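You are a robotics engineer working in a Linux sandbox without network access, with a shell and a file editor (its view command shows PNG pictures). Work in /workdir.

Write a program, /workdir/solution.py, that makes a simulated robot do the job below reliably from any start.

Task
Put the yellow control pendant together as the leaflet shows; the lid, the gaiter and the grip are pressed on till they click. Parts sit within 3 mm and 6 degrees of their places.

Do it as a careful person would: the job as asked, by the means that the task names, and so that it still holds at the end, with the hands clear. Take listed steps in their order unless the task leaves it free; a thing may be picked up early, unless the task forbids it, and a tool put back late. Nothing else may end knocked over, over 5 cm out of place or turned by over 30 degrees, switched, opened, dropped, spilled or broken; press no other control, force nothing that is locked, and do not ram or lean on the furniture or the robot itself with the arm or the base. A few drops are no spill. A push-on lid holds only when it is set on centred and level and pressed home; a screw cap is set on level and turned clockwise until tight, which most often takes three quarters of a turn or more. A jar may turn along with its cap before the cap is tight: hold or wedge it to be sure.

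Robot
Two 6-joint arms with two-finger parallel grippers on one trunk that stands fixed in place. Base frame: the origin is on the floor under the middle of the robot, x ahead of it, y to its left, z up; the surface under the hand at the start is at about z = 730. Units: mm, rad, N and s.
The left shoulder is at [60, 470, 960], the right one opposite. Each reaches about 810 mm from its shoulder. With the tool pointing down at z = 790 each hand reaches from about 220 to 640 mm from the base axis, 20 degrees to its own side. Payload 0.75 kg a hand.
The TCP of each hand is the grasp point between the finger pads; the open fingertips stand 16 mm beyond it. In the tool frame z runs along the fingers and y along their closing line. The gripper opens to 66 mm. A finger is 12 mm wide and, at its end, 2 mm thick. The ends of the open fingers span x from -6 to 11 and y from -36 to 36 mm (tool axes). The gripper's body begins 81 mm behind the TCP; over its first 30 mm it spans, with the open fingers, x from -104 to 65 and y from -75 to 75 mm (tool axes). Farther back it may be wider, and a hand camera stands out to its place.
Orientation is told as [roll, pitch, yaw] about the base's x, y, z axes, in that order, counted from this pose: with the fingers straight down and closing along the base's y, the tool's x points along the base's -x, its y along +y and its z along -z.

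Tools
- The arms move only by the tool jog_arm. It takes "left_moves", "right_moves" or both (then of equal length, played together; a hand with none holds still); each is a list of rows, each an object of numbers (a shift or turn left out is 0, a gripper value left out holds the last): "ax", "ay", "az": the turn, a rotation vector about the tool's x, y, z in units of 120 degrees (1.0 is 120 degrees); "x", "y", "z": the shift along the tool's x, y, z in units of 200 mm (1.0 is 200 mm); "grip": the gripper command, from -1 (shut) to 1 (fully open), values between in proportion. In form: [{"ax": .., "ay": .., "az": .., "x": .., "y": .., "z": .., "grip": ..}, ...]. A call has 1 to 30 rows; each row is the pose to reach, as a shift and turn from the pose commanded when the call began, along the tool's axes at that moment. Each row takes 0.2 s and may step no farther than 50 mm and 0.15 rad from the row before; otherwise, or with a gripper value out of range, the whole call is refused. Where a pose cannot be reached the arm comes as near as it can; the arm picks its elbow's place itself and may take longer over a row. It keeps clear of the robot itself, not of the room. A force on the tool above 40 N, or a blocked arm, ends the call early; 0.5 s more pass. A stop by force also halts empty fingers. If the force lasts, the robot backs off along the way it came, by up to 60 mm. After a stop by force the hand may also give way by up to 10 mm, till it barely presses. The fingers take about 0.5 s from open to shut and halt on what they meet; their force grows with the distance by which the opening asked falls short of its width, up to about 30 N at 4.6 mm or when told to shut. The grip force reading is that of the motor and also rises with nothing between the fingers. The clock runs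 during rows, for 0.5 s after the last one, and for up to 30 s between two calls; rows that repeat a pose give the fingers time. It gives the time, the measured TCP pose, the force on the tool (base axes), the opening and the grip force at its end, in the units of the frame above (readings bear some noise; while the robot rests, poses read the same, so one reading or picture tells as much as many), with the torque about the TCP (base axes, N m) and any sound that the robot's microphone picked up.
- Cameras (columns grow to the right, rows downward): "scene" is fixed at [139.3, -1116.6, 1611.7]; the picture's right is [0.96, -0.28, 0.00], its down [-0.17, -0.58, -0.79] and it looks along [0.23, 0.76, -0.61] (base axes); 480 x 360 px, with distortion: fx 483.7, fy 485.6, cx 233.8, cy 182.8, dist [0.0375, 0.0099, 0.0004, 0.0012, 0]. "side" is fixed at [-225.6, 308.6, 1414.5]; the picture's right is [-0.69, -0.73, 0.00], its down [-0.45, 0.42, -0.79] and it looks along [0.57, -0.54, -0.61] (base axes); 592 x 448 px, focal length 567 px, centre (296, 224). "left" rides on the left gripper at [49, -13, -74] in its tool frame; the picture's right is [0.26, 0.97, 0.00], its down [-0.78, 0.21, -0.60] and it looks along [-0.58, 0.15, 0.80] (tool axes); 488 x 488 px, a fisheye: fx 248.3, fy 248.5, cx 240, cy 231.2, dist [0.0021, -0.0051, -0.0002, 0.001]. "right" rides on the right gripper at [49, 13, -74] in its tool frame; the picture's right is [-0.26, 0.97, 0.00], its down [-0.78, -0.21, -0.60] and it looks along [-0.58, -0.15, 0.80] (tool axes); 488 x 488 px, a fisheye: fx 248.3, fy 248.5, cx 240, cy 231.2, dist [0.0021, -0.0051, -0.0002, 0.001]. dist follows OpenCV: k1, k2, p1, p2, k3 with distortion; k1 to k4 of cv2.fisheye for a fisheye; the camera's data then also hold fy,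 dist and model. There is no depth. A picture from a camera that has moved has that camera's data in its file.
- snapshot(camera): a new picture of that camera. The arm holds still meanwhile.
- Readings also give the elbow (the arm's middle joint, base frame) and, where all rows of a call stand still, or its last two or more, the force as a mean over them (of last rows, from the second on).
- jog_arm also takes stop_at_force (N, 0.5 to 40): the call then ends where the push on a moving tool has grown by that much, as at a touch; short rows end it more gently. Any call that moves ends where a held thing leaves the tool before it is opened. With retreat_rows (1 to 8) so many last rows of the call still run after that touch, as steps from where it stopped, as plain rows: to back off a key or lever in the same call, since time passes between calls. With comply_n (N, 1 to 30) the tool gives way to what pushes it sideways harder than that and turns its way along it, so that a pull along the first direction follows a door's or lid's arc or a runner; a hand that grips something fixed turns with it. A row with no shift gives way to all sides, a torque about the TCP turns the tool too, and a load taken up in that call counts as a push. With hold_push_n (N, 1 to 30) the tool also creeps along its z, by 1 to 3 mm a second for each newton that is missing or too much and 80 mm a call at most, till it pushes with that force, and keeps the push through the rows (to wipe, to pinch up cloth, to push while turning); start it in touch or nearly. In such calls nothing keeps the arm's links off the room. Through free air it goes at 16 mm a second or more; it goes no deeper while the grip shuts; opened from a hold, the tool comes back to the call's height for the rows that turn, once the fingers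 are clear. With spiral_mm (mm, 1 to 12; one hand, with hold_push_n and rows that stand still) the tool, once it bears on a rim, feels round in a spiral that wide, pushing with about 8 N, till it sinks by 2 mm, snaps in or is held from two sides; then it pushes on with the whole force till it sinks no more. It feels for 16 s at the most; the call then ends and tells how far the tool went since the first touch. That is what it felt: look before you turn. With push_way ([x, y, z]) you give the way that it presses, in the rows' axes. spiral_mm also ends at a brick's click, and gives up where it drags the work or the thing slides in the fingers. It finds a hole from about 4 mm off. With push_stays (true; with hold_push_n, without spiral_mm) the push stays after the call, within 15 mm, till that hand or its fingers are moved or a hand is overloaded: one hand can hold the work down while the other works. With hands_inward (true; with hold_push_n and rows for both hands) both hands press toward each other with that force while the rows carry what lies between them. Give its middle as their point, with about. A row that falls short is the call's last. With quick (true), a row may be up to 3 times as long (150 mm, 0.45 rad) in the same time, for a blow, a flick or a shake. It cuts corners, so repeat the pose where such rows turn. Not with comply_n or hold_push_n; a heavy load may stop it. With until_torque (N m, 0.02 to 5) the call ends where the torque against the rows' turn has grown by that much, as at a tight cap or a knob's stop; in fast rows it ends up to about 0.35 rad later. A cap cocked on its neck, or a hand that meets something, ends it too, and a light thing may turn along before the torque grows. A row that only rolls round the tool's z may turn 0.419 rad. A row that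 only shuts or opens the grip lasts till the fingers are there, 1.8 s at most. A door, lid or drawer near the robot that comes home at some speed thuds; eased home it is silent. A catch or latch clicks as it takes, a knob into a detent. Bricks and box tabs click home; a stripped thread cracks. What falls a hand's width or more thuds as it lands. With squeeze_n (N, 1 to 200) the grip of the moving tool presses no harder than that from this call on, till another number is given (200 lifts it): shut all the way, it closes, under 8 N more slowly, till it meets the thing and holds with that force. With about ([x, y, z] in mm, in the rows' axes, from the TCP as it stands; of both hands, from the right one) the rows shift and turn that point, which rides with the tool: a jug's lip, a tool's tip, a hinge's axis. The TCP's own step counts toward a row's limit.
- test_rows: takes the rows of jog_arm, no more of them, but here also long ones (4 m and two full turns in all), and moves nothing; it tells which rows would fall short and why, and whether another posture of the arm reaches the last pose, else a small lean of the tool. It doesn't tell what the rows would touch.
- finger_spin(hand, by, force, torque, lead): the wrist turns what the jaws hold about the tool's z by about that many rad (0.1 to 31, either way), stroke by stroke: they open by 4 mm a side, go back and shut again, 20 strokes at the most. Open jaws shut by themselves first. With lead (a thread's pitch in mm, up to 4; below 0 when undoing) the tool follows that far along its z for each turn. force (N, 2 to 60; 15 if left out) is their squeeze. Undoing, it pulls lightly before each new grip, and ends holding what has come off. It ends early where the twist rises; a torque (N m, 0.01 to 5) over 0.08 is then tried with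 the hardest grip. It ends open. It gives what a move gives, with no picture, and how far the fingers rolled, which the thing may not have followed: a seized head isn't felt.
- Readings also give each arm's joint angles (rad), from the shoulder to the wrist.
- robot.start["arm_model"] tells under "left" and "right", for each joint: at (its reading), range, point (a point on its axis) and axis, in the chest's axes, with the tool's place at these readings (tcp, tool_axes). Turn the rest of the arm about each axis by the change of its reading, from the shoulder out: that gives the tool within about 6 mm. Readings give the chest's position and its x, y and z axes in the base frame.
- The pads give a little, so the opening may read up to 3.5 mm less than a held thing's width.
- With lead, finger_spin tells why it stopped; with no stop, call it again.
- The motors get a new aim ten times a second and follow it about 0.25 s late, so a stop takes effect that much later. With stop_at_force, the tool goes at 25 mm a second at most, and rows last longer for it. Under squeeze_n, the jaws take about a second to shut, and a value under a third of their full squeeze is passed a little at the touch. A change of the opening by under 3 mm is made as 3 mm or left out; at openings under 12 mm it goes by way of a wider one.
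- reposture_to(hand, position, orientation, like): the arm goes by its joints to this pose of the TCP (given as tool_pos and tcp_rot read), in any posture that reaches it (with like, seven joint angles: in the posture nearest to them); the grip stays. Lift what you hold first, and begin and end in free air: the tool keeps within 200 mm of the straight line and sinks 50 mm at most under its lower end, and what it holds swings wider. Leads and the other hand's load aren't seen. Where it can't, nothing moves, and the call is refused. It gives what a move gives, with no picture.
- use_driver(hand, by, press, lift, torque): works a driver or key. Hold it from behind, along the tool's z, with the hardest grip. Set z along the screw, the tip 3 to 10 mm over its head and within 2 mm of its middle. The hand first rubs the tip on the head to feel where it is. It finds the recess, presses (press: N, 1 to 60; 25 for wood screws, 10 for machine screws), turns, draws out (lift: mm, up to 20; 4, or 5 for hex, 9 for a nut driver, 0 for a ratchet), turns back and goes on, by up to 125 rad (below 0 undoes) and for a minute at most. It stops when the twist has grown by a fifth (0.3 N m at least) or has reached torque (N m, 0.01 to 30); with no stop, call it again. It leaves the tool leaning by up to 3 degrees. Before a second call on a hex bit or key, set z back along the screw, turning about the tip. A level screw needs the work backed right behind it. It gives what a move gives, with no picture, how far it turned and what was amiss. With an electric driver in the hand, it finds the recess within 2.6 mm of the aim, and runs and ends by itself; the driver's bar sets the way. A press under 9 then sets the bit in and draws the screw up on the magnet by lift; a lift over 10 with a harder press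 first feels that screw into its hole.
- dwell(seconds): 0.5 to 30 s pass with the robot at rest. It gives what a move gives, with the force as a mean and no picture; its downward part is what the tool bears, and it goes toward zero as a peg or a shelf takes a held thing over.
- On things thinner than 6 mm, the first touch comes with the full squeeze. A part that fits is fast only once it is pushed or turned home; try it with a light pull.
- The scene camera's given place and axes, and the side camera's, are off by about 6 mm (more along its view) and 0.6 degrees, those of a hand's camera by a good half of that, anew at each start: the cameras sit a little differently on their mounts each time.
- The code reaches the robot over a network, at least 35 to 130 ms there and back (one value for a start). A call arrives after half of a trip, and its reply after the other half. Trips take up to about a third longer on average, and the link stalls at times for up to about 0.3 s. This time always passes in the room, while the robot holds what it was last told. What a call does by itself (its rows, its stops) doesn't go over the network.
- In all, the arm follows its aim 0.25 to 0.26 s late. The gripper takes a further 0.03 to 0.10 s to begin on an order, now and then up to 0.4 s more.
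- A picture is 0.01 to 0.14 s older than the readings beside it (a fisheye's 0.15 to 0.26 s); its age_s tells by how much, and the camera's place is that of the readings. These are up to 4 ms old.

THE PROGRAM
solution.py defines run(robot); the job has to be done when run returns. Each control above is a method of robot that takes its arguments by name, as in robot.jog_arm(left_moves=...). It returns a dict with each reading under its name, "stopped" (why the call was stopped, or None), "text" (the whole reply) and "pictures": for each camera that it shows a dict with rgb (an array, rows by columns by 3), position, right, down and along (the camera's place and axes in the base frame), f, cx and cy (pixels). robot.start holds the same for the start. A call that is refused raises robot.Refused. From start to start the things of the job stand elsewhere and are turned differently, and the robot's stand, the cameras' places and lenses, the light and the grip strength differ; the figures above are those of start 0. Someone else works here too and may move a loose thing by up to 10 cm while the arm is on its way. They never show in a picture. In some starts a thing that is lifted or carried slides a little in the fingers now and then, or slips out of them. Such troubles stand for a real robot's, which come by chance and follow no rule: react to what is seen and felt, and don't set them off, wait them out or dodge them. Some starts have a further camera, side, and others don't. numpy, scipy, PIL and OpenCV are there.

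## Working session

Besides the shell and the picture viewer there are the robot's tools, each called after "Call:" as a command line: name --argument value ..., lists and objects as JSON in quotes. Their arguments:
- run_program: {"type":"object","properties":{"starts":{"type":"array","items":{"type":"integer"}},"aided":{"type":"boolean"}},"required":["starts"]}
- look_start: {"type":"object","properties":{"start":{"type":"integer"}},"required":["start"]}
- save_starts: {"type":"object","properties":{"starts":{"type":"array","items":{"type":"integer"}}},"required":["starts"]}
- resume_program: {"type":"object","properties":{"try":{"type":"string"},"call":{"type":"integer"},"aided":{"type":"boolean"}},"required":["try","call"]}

Start 0 reads:
time: 0.0
left_tool_pos: [288.5, -3.7, 1041.2]
left_tcp_rot: [0.023, 0.011, -0.005]
left_ft_force: [0.9, 0.0, 0.4]
left_moment: [0.0, 0.05, 0.03]
left_grip_width: 66.0
left_grasp_force: 0.0
left_joint angles: [1.121, 0.757, 0.0, 0.459, 0.002, 1.95, 1.115]
left_elbow: [169.0, 245.0, 1137.0]
right_tool_pos: [335.2, -365.2, 979.1]
right_tcp_rot: [-0.003, 0.015, 0.002]
right_ft_force: [-0.1, 0.4, -0.6]
right_moment: [0.01, 0.03, -0.01]
right_grip_width: 66.0
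right_grasp_force: 0.1
right_joint angles: [0.363, -0.162, 0.0, 2.025, 0.002, 1.293, 0.36]
right_elbow: [70.0, -465.9, 1266.0]
chest position: [-0.1, 0.2, 960.2]
chest axes: [[1.0, 0.0, 0.0], [0.0, 1.0, 0.0], [0.0, 0.0, 1.0]]
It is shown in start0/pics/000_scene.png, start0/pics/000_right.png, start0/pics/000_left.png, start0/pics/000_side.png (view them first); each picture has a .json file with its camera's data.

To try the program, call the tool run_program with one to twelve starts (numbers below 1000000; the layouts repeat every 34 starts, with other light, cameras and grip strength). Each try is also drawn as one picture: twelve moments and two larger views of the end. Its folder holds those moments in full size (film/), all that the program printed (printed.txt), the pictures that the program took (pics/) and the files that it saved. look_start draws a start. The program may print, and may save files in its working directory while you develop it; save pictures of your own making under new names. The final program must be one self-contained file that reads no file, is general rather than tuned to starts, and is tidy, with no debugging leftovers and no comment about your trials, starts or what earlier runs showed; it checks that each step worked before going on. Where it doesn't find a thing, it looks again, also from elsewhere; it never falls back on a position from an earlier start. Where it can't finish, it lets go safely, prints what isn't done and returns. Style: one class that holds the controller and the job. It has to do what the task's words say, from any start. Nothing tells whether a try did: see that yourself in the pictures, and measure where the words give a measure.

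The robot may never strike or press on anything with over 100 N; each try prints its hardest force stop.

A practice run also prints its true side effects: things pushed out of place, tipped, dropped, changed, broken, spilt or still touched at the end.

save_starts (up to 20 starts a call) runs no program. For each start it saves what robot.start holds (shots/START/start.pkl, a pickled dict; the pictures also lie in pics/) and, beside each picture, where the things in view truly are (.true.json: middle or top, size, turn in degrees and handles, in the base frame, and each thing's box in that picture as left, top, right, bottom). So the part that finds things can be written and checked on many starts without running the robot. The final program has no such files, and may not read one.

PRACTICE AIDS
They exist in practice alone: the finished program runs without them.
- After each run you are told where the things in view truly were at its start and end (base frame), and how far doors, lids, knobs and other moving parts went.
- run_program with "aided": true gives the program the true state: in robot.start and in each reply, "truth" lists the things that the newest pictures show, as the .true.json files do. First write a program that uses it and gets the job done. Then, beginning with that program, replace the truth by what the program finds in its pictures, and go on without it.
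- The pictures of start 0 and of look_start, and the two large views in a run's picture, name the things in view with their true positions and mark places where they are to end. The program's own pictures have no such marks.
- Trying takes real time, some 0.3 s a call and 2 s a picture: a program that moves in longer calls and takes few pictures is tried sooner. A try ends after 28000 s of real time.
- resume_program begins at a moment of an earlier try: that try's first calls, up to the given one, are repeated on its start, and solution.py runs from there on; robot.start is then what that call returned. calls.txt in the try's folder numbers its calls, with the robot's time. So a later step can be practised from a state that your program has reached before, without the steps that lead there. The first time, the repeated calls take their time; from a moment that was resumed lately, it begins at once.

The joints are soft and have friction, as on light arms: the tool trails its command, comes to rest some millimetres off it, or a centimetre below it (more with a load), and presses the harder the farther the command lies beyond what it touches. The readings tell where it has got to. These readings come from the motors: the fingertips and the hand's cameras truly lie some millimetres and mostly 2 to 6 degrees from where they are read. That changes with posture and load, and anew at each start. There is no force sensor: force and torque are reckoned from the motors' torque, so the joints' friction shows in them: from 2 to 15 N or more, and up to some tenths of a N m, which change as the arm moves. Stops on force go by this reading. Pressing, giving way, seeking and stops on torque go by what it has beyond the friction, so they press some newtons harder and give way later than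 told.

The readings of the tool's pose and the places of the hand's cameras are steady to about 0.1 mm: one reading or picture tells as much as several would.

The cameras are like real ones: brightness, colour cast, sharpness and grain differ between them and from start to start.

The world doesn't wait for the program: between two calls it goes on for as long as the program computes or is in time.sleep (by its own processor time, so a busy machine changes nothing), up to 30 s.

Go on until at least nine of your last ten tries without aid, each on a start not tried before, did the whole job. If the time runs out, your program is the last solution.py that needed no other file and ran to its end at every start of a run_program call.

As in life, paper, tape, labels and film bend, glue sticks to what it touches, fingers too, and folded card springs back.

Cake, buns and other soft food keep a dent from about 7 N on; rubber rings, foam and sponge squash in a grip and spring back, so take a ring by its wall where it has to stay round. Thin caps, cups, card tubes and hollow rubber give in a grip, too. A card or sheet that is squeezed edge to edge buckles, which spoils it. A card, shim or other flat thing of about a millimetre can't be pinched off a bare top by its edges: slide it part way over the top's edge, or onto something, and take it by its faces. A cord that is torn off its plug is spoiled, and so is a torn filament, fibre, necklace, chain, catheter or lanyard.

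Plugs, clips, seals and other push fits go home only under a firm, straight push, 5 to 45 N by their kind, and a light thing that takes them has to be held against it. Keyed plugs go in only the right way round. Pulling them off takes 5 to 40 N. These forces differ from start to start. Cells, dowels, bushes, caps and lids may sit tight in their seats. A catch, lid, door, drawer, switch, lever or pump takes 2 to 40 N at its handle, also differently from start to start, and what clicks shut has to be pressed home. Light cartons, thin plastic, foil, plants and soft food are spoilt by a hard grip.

```bash
cd /workdir; ls -laR . | head -100; nproc; free -g; python3 -c "import cv2, numpy, scipy; print(cv2.__version__, numpy.__version__, scipy.__version__)"; python3 --version
```

```text
.:
total 16
drwxr-xr-x  4 agent agent 4096 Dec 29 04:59 .
drwxr-xr-x 22 root  root  4096 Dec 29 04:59 ..
drwxr-xr-x  2 agent agent 4096 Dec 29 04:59 pics
drwxr-xr-x  3 agent agent 4096 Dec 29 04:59 start0

./pics:
total 8
drwxr-xr-x 2 agent agent 4096 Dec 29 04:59 .
drwxr-xr-x 4 agent agent 4096 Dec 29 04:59 ..

./start0:
total 12
drwxr-xr-x 3 agent agent 4096 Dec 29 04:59 .
drwxr-xr-x 4 agent agent 4096 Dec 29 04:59 ..
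drwxr-xr-x 2 agent agent 4096 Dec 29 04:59 pics

./start0/pics:
total 1352
drwxr-xr-x 2 agent agent   4096 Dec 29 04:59 .
drwxr-xr-x 3 agent agent   4096 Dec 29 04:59 ..
-rw-r--r-- 1 agent agent    270 Jan  1  1970 000_left.json
-rw-r--r-- 1 agent agent 335314 Jan  1  1970 000_left.png
-rw-r--r-- 1 agent agent    275 Jan  1  1970 000_right.json
-rw-r--r-- 1 agent agent 305432 Jan  1  1970 000_right.png
-rw-r--r-- 1 agent agent    275 Jan  1  1970 000_scene.json
-rw-r--r-- 1 agent agent 278441 Jan  1  1970 000_scene.png
-rw-r--r-- 1 agent agent    198 Jan  1  1970 000_side.json
-rw-r--r-- 1 agent agent 434485 Jan  1  1970 000_side.png
2
               total        used        free      shared  buff/cache   available
Mem:               3           0           3           0           0           3
Swap:              0           0           0
4.12.0 2.3.5 1.16.1
Python 3.13.15
```

View /workdir/start0/pics/000_scene.png

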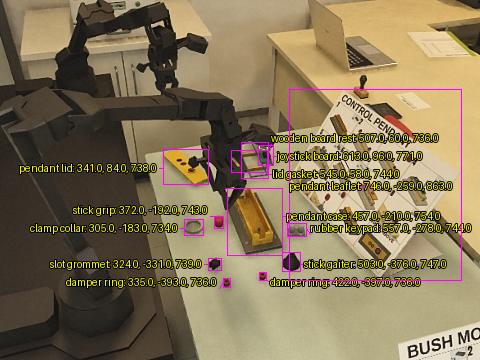

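View /workdir/start0/pics/000_right.png

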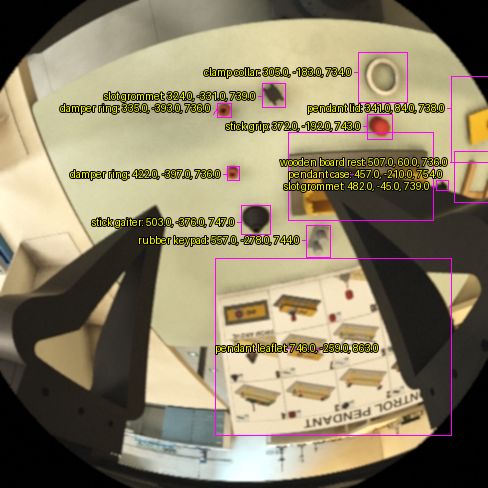

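View /workdir/start0/pics/000_left.png

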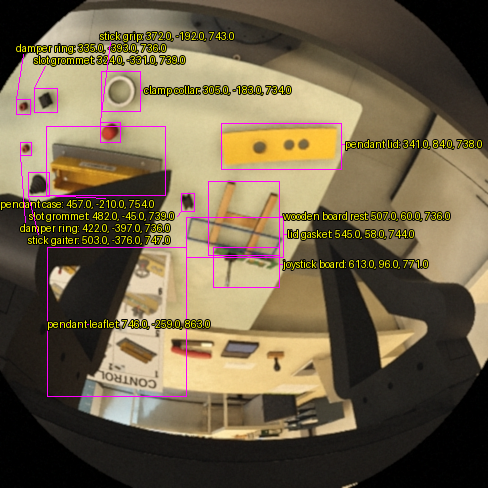

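View /workdir/start0/pics/000_side.png

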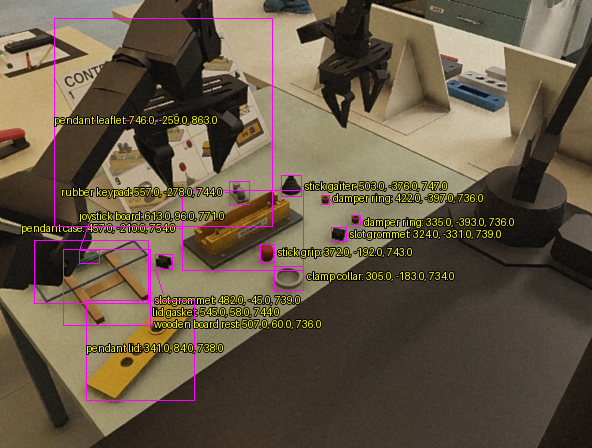

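Call:
save_starts --starts '[0,1,2,3,4,5,6,7,8,9,10,11,12,13,14,15,16,17,18,19]'

```text
shots/0: start.pkl, pics/000_scene.true.json, pics/000_right.true.json, pics/000_left.true.json, pics/000_side.true.json
shots/1: start.pkl, pics/000_scene.true.json, pics/000_right.true.json, pics/000_left.true.json, pics/000_side.true.json
shots/2: start.pkl, pics/000_scene.true.json, pics/000_right.true.json, pics/000_left.true.json, pics/000_side.true.json
shots/3: start.pkl, pics/000_scene.true.json, pics/000_right.true.json, pics/000_left.true.json, pics/000_side.true.json
shots/4: start.pkl, pics/000_scene.true.json, pics/000_right.true.json, pics/000_left.true.json, pics/000_side.true.json
shots/5: start.pkl, pics/000_scene.true.json, pics/000_right.true.json, pics/000_left.true.json, pics/000_side.true.json
shots/6: start.pkl, pics/000_scene.true.json, pics/000_right.true.json, pics/000_left.true.json, pics/000_side.true.json
shots/7: start.pkl, pics/000_scene.true.json, pics/000_right.true.json, pics/000_left.true.json, pics/000_side.true.json
shots/8: start.pkl, pics/000_scene.true.json, pics/000_right.true.json, pics/000_left.true.json, pics/000_side.true.json
shots/9: start.pkl, pics/000_scene.true.json, pics/000_right.true.json, pics/000_left.true.json, pics/000_side.true.json
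shots/10: start.pkl, pics/000_scene.true.json, pics/000_right.true.json, pics/000_left.true.json, pics/000_side.true.json
shots/11: start.pkl, pics/000_scene.true.json, pics/000_right.true.json, pics/000_left.true.json, pics/000_side.true.json
shots/12: start.pkl, pics/000_scene.true.json, pics/000_right.true.json, pics/000_left.true.json, pics/000_side.true.json
shots/13: start.pkl, pics/000_scene.true.json, pics/000_right.true.json, pics/000_left.true.json, pics/000_side.true.json
shots/14: start.pkl, pics/000_scene.true.json, pics/000_right.true.json, pics/000_left.true.json, pics/000_side.true.json
shots/15: start.pkl, pics/000_scene.true.json, pics/000_right.true.json, pics/000_left.true.json, pics/000_side.true.json
shots/16: start.pkl, pics/000_scene.true.json, pics/000_right.true.json, pics/000_left.true.json, pics/000_side.true.json
shots/17: start.pkl, pics/000_scene.true.json, pics/000_right.true.json, pics/000_left.true.json, pics/000_side.true.json
shots/18: start.pkl, pics/000_scene.true.json, pics/000_right.true.json, pics/000_left.true.json, pics/000_side.true.json
shots/19: start.pkl, pics/000_scene.true.json, pics/000_right.true.json, pics/000_left.true.json, pics/000_side.true.json
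```

```bash
cd /workdir; cat start0/pics/*.json
```

```text
{"position": [241.5, -17.4, 1116.7], "right": [-0.2513, 0.9676, 0.0232], "down": [0.7828, 0.1892, 0.5929], "along": [0.5692, 0.1672, -0.805], "f": 248.3, "cx": 240.0, "cy": 231.2, "fy": 248.5, "dist": [0.0021, -0.0051, -0.0002, 0.001], "model": "fisheye", "age_s": 0.23}{"position": [287.7, -352.5, 1054.1], "right": [0.2528, 0.9675, -0.0075], "down": [0.7846, -0.2005, 0.5867], "along": [0.5661, -0.1541, -0.8098], "f": 248.3, "cx": 240.0, "cy": 231.2, "fy": 248.5, "dist": [0.0021, -0.0051, -0.0002, 0.001], "model": "fisheye", "age_s": 0.181}{"position": [139.3, -1116.6, 1611.7], "right": [0.9586, -0.2846, 0.0], "down": [-0.1732, -0.5832, -0.7936], "along": [0.2259, 0.7608, -0.6084], "f": 483.7, "cx": 233.8, "cy": 182.8, "fy": 485.6, "dist": [0.0375, 0.0099, 0.0004, 0.0012, 0], "model": "radial", "age_s": 0.074}{"position": [-225.6, 308.6, 1414.5], "right": [-0.6884, -0.7253, 0.0], "down": [-0.4455, 0.4229, -0.7891], "along": [0.5723, -0.5432, -0.6143], "f": 567.2, "cx": 296.0, "cy": 224.0, "age_s": 0.088}
```

```bash
cd /workdir; ls -la shots/0 shots/0/pics; cat shots/0/pics/000_side.true.json; echo; python3 -c "
import pickle
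s=pickle.load(open('shots/0/start.pkl','rb'))
for k,v in s.items():
    if k=='pictures':
        for c,p in v.items(): print(c,{a:(b if a!='rgb' else b.shape) for a,b in p.items()})
    else: print(k,repr(v))
"
```

```text
shots/0:
total 2696
drwxr-xr-x  3 agent agent    4096 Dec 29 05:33 .
drwxr-xr-x 22 agent agent    4096 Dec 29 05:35 ..
drwxr-xr-x  2 agent agent    4096 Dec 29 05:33 pics
-rw-r--r--  1 agent agent 2748227 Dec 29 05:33 start.pkl

shots/0/pics:
total 1344
drwxr-xr-x 2 agent agent   4096 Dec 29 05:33 .
drwxr-xr-x 3 agent agent   4096 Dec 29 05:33 ..
-rw-r--r-- 1 agent agent    270 Jan  1  1970 000_left.json
-rw-r--r-- 1 agent agent 326837 Jan  1  1970 000_left.png
-rw-r--r-- 1 agent agent   2391 Jan  1  1970 000_left.true.json
-rw-r--r-- 1 agent agent    275 Jan  1  1970 000_right.json
-rw-r--r-- 1 agent agent 291628 Jan  1  1970 000_right.png
-rw-r--r-- 1 agent agent   2372 Jan  1  1970 000_right.true.json
-rw-r--r-- 1 agent agent    275 Jan  1  1970 000_scene.json
-rw-r--r-- 1 agent agent 272094 Jan  1  1970 000_scene.png
-rw-r--r-- 1 agent agent   2403 Jan  1  1970 000_scene.true.json
-rw-r--r-- 1 agent agent    198 Jan  1  1970 000_side.json
-rw-r--r-- 1 agent agent 434771 Jan  1  1970 000_side.png
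-rw-r--r-- 1 agent agent   2426 Jan  1  1970 000_side.true.json
{"time_s": 0.0, "things": [{"name": "pendant case", "centre": [457.0, -210.0, 754.0], "size": [220.0, 96.0, 48.0], "yaw": -91.0, "tilt": 0, "foot_top_z": [730.0, 778.0], "box": [182, 190, 303, 270]}, {"name": "slot grommet", "centre": [482.0, -45.0, 739.0], "size": [15.0, 24.0, 18.0], "yaw": 117.0, "tilt": 0, "foot_top_z": [730.0, 748.0], "box": [155, 254, 172, 269]}, {"name": "damper ring", "centre": [422.0, -397.0, 736.0], "size": [16.0, 16.0, 12.0], "yaw": 44.0, "tilt": 0, "foot_top_z": [730.0, 742.0], "box": [321, 195, 329, 204]}, {"name": "slot grommet", "centre": [324.0, -331.0, 739.0], "size": [15.0, 24.0, 18.0], "yaw": -62.0, "tilt": 0, "foot_top_z": [730.0, 748.0], "box": [331, 227, 346, 241]}, {"name": "damper ring", "centre": [335.0, -393.0, 736.0], "size": [16.0, 16.0, 12.0], "yaw": 25.0, "tilt": 0, "foot_top_z": [730.0, 742.0], "box": [351, 215, 360, 224]}, {"name": "joystick board", "centre": [613.0, 96.0, 771.0], "size": [142.0, 36.0, 75.0], "yaw": -99.0, "tilt": 21, "foot_top_z": [730.0, 813.0], "box": [79, 250, 99, 263]}, {"name": "rubber keypad", "centre": [557.0, -278.0, 744.0], "size": [46.0, 26.0, 28.0], "yaw": 163.0, "tilt": 0, "foot_top_z": [730.0, 758.0], "box": [229, 181, 249, 204]}, {"name": "lid gasket", "centre": [545.0, 58.0, 744.0], "size": [186.0, 54.0, 4.0], "yaw": -93.0, "tilt": 0, "foot_top_z": [742.0, 746.0], "box": [34, 240, 148, 303]}, {"name": "clamp collar", "centre": [305.0, -183.0, 734.0], "size": [51.0, 51.0, 9.0], "yaw": -87.0, "tilt": 0, "foot_top_z": [730.0, 739.0], "box": [274, 266, 303, 290]}, {"name": "pendant lid", "centre": [341.0, 84.0, 738.0], "size": [186.0, 54.0, 16.0], "yaw": -71.0, "tilt": 0, "foot_top_z": [730.0, 746.0], "box": [86, 300, 194, 400]}, {"name":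 "stick gaiter", "centre": [503.0, -376.0, 747.0], "size": [44.0, 44.0, 34.0], "yaw": 86.0, "tilt": 0, "foot_top_z": [730.0, 764.0], "box": [281, 175, 301, 196]}, {"name": "stick grip", "centre": [372.0, -192.0, 743.0], "size": [25.0, 25.0, 27.0], "yaw": 31.0, "tilt": 0, "foot_top_z": [730.0, 757.0], "box": [260, 244, 274, 262]}, {"name": "wooden board rest", "centre": [507.0, 60.0, 736.0], "size": [94.0, 150.0, 12.0], "yaw": -93.0, "tilt": 0, "foot_top_z": [730.0, 742.0], "box": [63, 249, 150, 325]}, {"name": "pendant leaflet", "centre": [746.0, -259.0, 863.0], "size": [420.0, 193.0, 265.0], "yaw": -82.0, "tilt": 0, "foot_top_z": [730.0, 995.0], "box": [54, 18, 272, 226]}]}
stopped None
text 'time: 0.0\nleft_tool_pos: [288.5, -3.7, 1041.2]\nleft_tcp_rot: [0.023, 0.011, -0.005]\nleft_ft_force: [0.9, 0.0, 0.4]\nleft_moment: [0.0, 0.05, 0.03]\nleft_grip_width: 66.0\nleft_grasp_force: 0.0\nleft_joint angles: [1.121, 0.757, 0.0, 0.459, 0.002, 1.95, 1.115]\nleft_elbow: [169.0, 245.0, 1137.0]\nright_tool_pos: [335.2, -365.2, 979.1]\nright_tcp_rot: [-0.003, 0.015, 0.002]\nright_ft_force: [-0.1, 0.4, -0.6]\nright_moment: [0.01, 0.03, -0.01]\nright_grip_width: 66.0\nright_grasp_force: 0.1\nright_joint angles: [0.363, -0.162, 0.0, 2.025, 0.002, 1.293, 0.36]\nright_elbow: [70.0, -465.9, 1266.0]\nchest position: [-0.1, 0.2, 960.2]\nchest axes: [[1.0, 0.0, 0.0], [0.0, 1.0, 0.0], [0.0, 0.0, 1.0]]'
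time 0.0
left_tool_pos [288.5, -3.7, 1041.2]
left_tcp_rot [0.023, 0.011, -0.005]
left_ft_force [0.9, 0.0, 0.4]
left_moment [0.0, 0.05, 0.03]
left_grip_width 66.0
left_grasp_force 0.0
left_joint angles [1.121, 0.757, 0.0, 0.459, 0.002, 1.95, 1.115]
left_elbow [169.0, 245.0, 1137.0]
right_tool_pos [335.2, -365.2, 979.1]
right_tcp_rot [-0.003, 0.015, 0.002]
right_ft_force [-0.1, 0.4, -0.6]
right_moment [0.01, 0.03, -0.01]
right_grip_width 66.0
right_grasp_force 0.1
right_joint angles [0.363, -0.162, 0.0, 2.025, 0.002, 1.293, 0.36]
right_elbow [70.0, -465.9, 1266.0]
chest position [-0.1, 0.2, 960.2]
chest axes [[1.0, 0.0, 0.0], [0.0, 1.0, 0.0], [0.0, 0.0, 1.0]]
scene {'position': array([  139.3, -1116.6,  1611.7]), 'right': array([ 0.9586, -0.2846,  0.    ]), 'down': array([-0.1732, -0.5832, -0.7936]), 'along': array([ 0.2259,  0.7608, -0.6084]), 'f': 483.7, 'cx': 233.8, 'cy': 182.8, 'fy': 485.6, 'dist': array([0.0375, 0.0099, 0.0004, 0.0012, 0.    ]), 'model': 'radial', 'age_s': 0.074, 'rgb': (360, 480, 3)}
right {'position': array([ 287.7, -352.5, 1054.1]), 'right': array([ 0.2528,  0.9675, -0.0075]), 'down': array([ 0.7846, -0.2005,  0.5867]), 'along': array([ 0.5661, -0.1541, -0.8098]), 'f': 248.3, 'cx': 240.0, 'cy': 231.2, 'fy': 248.5, 'dist': array([ 0.0021, -0.0051, -0.0002,  0.001 ]), 'model': 'fisheye', 'age_s': 0.181, 'rgb': (488, 488, 3)}
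left {'position': array([ 241.5,  -17.4, 1116.7]), 'right': array([-0.2513,  0.9676,  0.0232]), 'down': array([0.7828, 0.1892, 0.5929]), 'along': array([ 0.5692,  0.1672, -0.805 ]), 'f': 248.3, 'cx': 240.0, 'cy': 231.2, 'fy': 248.5, 'dist': array([ 0.0021, -0.0051, -0.0002,  0.001 ]), 'model': 'fisheye', 'age_s': 0.23, 'rgb': (488, 488, 3)}
side {'position': array([-225.6,  308.6, 1414.5]), 'right': array([-0.6884, -0.7253,  0.    ]), 'down': array([-0.4455,  0.4229, -0.7891]), 'along': array([ 0.5723, -0.5432, -0.6143]), 'f': 567.2, 'cx': 296.0, 'cy': 224.0, 'age_s': 0.088, 'rgb': (448, 592, 3)}
arm_model {'left': {'at': [1.12068, 0.75782, 0.0, 0.4592, 0.00105, 1.94971, 1.11474], 'range': [[-3.05433, 3.05433], [-1.81514, 1.22173], [0.0, 0.0], [0.03491, 3.10669], [-3.05433, 3.05433], [-1.8326, 2.19911], [-3.05433, 3.05433]], 'point': [[60.0, 470.0, -48.0], [60.0, 470.0, 0.0], [60.0, 470.0, 0.0], [168.5, 245.4, 177.0], [250.2, 76.4, 246.2], [291.0, -8.0, 280.9], [289.7, -5.7, 176.1]], 'axis': [[0.0, 0.0, -1.0], [0.9004, 0.435, 0.0], [0.0, 0.0, 0.0], [0.9004, 0.435, 0.0], [-0.4081, 0.8447, -0.3463], [0.9006, 0.4347, -0.001], [0.0119, -0.0222, 0.9997]], 'slides': [False, False, False, False, False, False, False], 'tcp': [288.7, -3.6, 81.2], 'tool_axes': [[-0.9999, 0.0055, 0.0112], [0.0057, 0.9997, 0.0222], [-0.0111, 0.0222, -0.9997]]}, 'right': {'at': [0.36285, -0.16162, 0.0, 2.02545, 0.00262, 1.29381, 0.35919], 'range': [[-3.05433, 3.05433], [-1.81514, 1.22173], [0.0, 0.0], [0.03491, 3.10669], [-3.05433, 3.05433], [-1.8326, 2.19911], [-3.05433, 3.05433]], 'point': [[60.0, -470.0, -48.0], [60.0, -470.0, 0.0], [60.0, -470.0, 0.0], [69.8, -466.3, 305.7], [248.8, -398.3, 247.9], [338.3, -364.3, 219.0], [336.7, -364.7, 114.3]], 'axis': [[0.0, 0.0, 1.0], [-0.3549, 0.9349, 0.0],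 [0.0, 0.0, 0.0], [-0.3549, 0.9349, 0.0], [0.895, 0.3398, -0.2888], [-0.3542, 0.9352, 0.0025], [-0.0159, -0.0033, -0.9999]], 'slides': [False, False, False, False, False, False, False], 'tcp': [335.2, -365.0, 19.3], 'tool_axes': [[-0.9999, -0.0021, 0.0151], [-0.0021, 1.0, -0.0033], [-0.0151, -0.0033, -0.9999]]}}
```

```bash
cd /workdir; mkdir -p v; python3 -c "
import cv2,numpy as np
ims=[]
for s in range(12):
    ims.append(cv2.imread(f'shots/{s}/pics/000_scene.png'))
print([i.shape for i in ims])
ims=[cv2.resize(i,(480,360)) for i in ims]
cv2.imwrite('v/a.png',np.vstack([np.hstack(ims[i*4:i*4+4]) for i in range(3)]))
i=cv2.imread('shots/0/pics/000_side.png'); cv2.imwrite('v/b.png',cv2.resize(i,None,fx=3,fy=3,interpolation=cv2.INTER_CUBIC))
"
```

```text
[(360, 480, 3), (360, 480, 3), (360, 480, 3), (360, 480, 3), (360, 480, 3), (360, 480, 3), (360, 480, 3), (360, 480, 3), (360, 480, 3), (360, 480, 3), (360, 480, 3), (360, 480, 3)]
```

View /workdir/v/a.png

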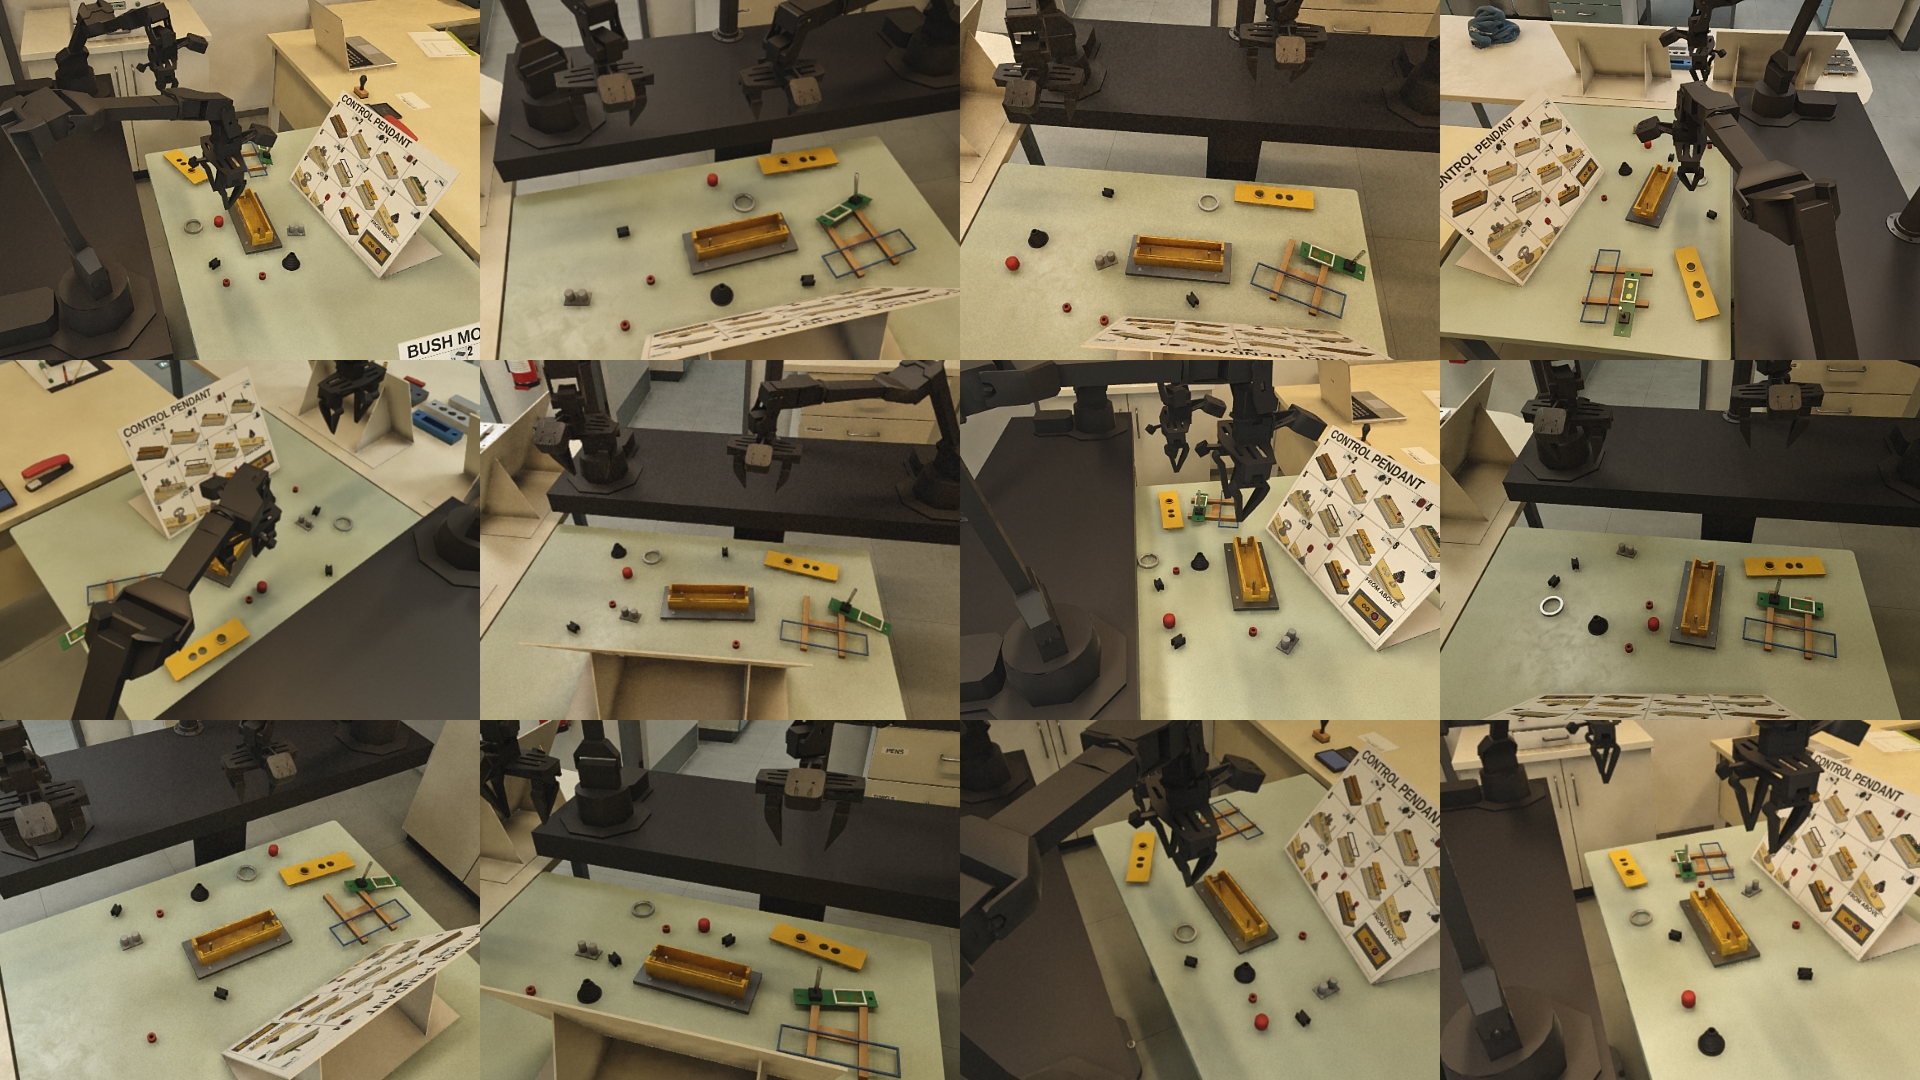

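View /workdir/v/b.png

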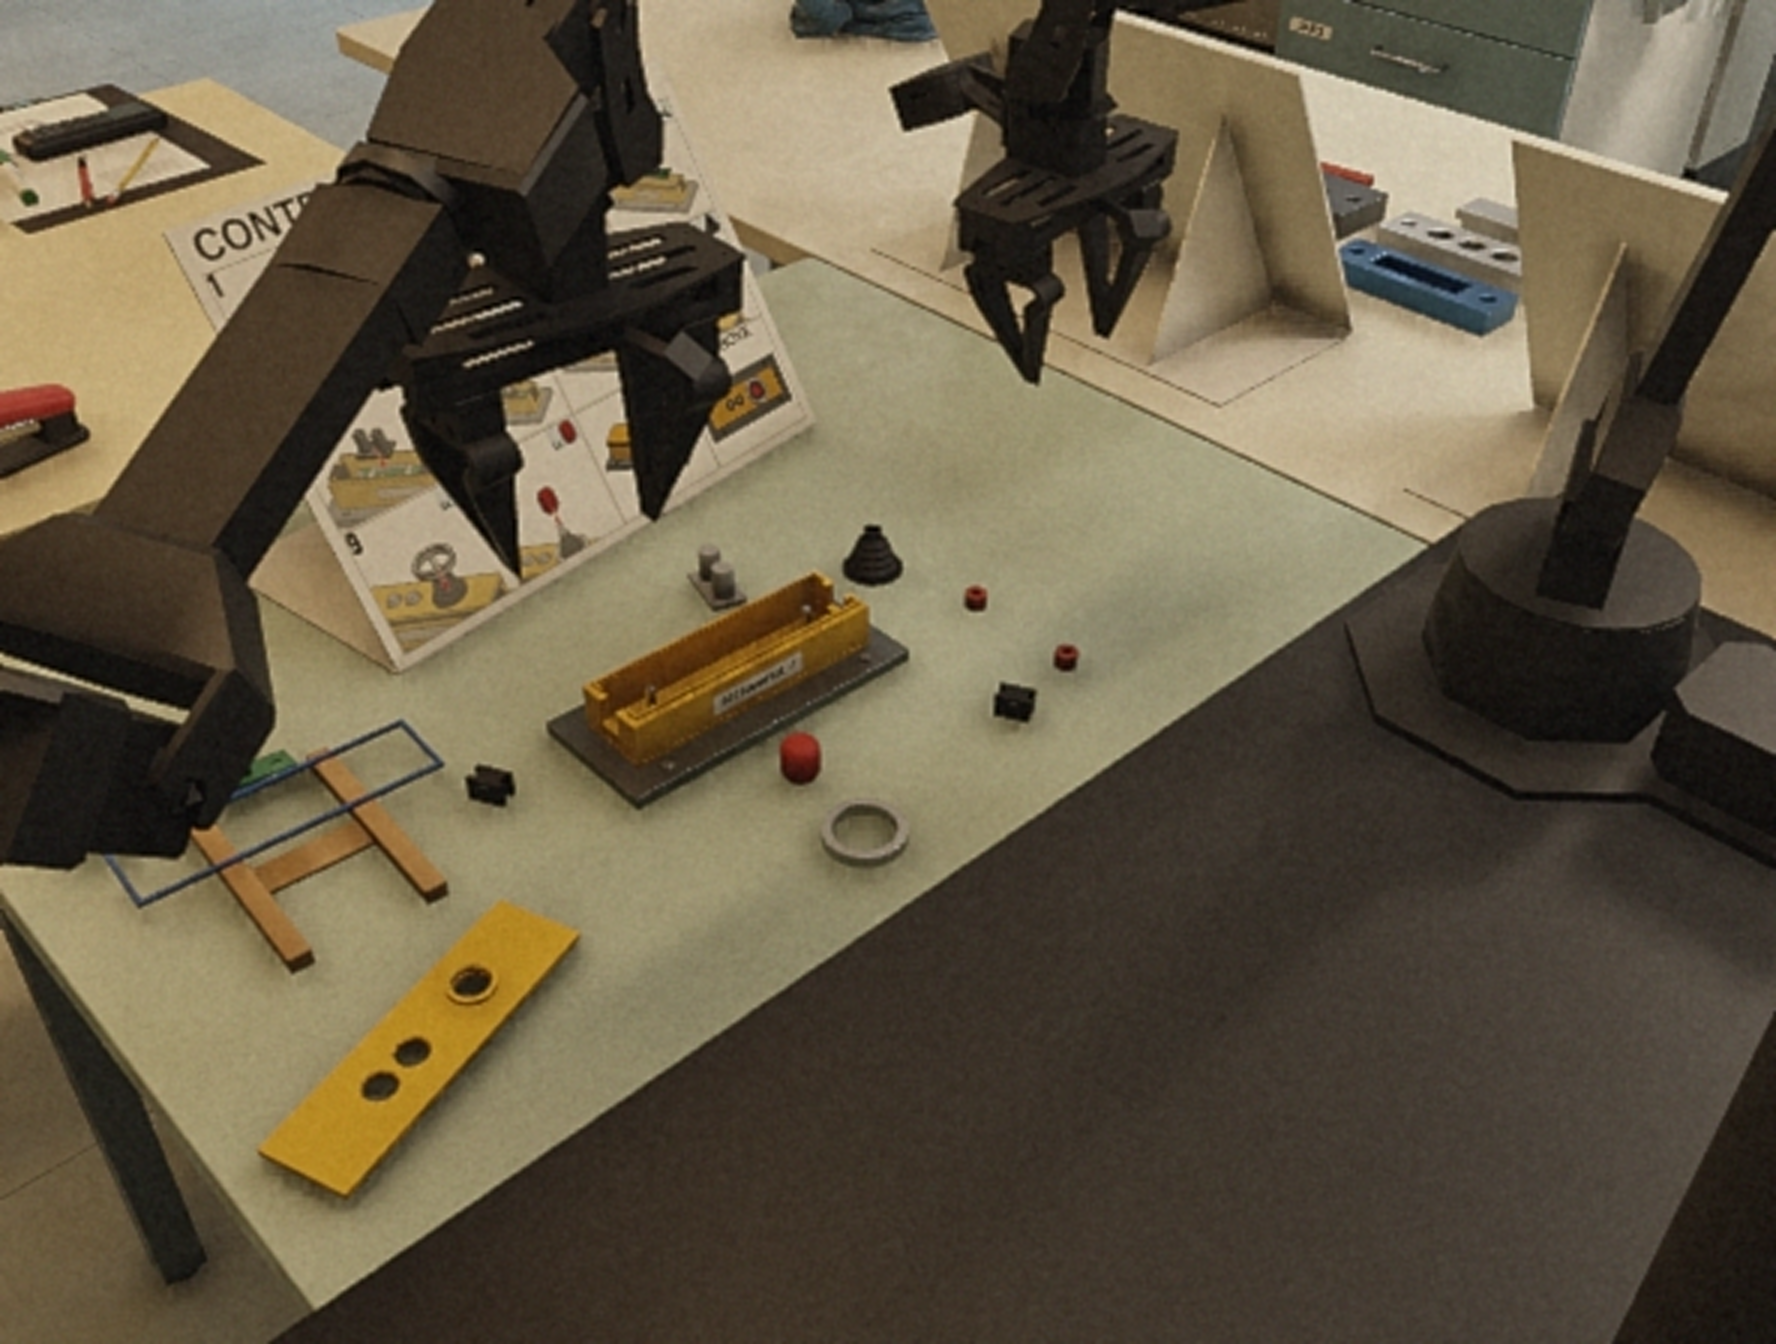

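Call:
save_starts --starts '[20,21,22,23,24,25,26,27,28,29,30,31,32,33]'

```text
shots/20: start.pkl, pics/000_scene.true.json, pics/000_right.true.json, pics/000_left.true.json, pics/000_side.true.json
shots/21: start.pkl, pics/000_scene.true.json, pics/000_right.true.json, pics/000_left.true.json, pics/000_side.true.json
shots/22: start.pkl, pics/000_scene.true.json, pics/000_right.true.json, pics/000_left.true.json, pics/000_side.true.json
shots/23: start.pkl, pics/000_scene.true.json, pics/000_right.true.json, pics/000_left.true.json, pics/000_side.true.json
shots/24: start.pkl, pics/000_scene.true.json, pics/000_right.true.json, pics/000_left.true.json, pics/000_side.true.json
shots/25: start.pkl, pics/000_scene.true.json, pics/000_right.true.json, pics/000_left.true.json, pics/000_side.true.json
shots/26: start.pkl, pics/000_scene.true.json, pics/000_right.true.json, pics/000_left.true.json, pics/000_side.true.json
shots/27: start.pkl, pics/000_scene.true.json, pics/000_right.true.json, pics/000_left.true.json, pics/000_side.true.json
shots/28: start.pkl, pics/000_scene.true.json, pics/000_right.true.json, pics/000_left.true.json, pics/000_side.true.json
shots/29: start.pkl, pics/000_scene.true.json, pics/000_right.true.json, pics/000_left.true.json, pics/000_side.true.json
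shots/30: start.pkl, pics/000_scene.true.json, pics/000_right.true.json, pics/000_left.true.json, pics/000_side.true.json
shots/31: start.pkl, pics/000_scene.true.json, pics/000_right.true.json, pics/000_left.true.json, pics/000_side.true.json
shots/32: start.pkl, pics/000_scene.true.json, pics/000_right.true.json, pics/000_left.true.json, pics/000_side.true.json
shots/33: start.pkl, pics/000_scene.true.json, pics/000_right.true.json, pics/000_left.true.json, pics/000_side.true.json
```

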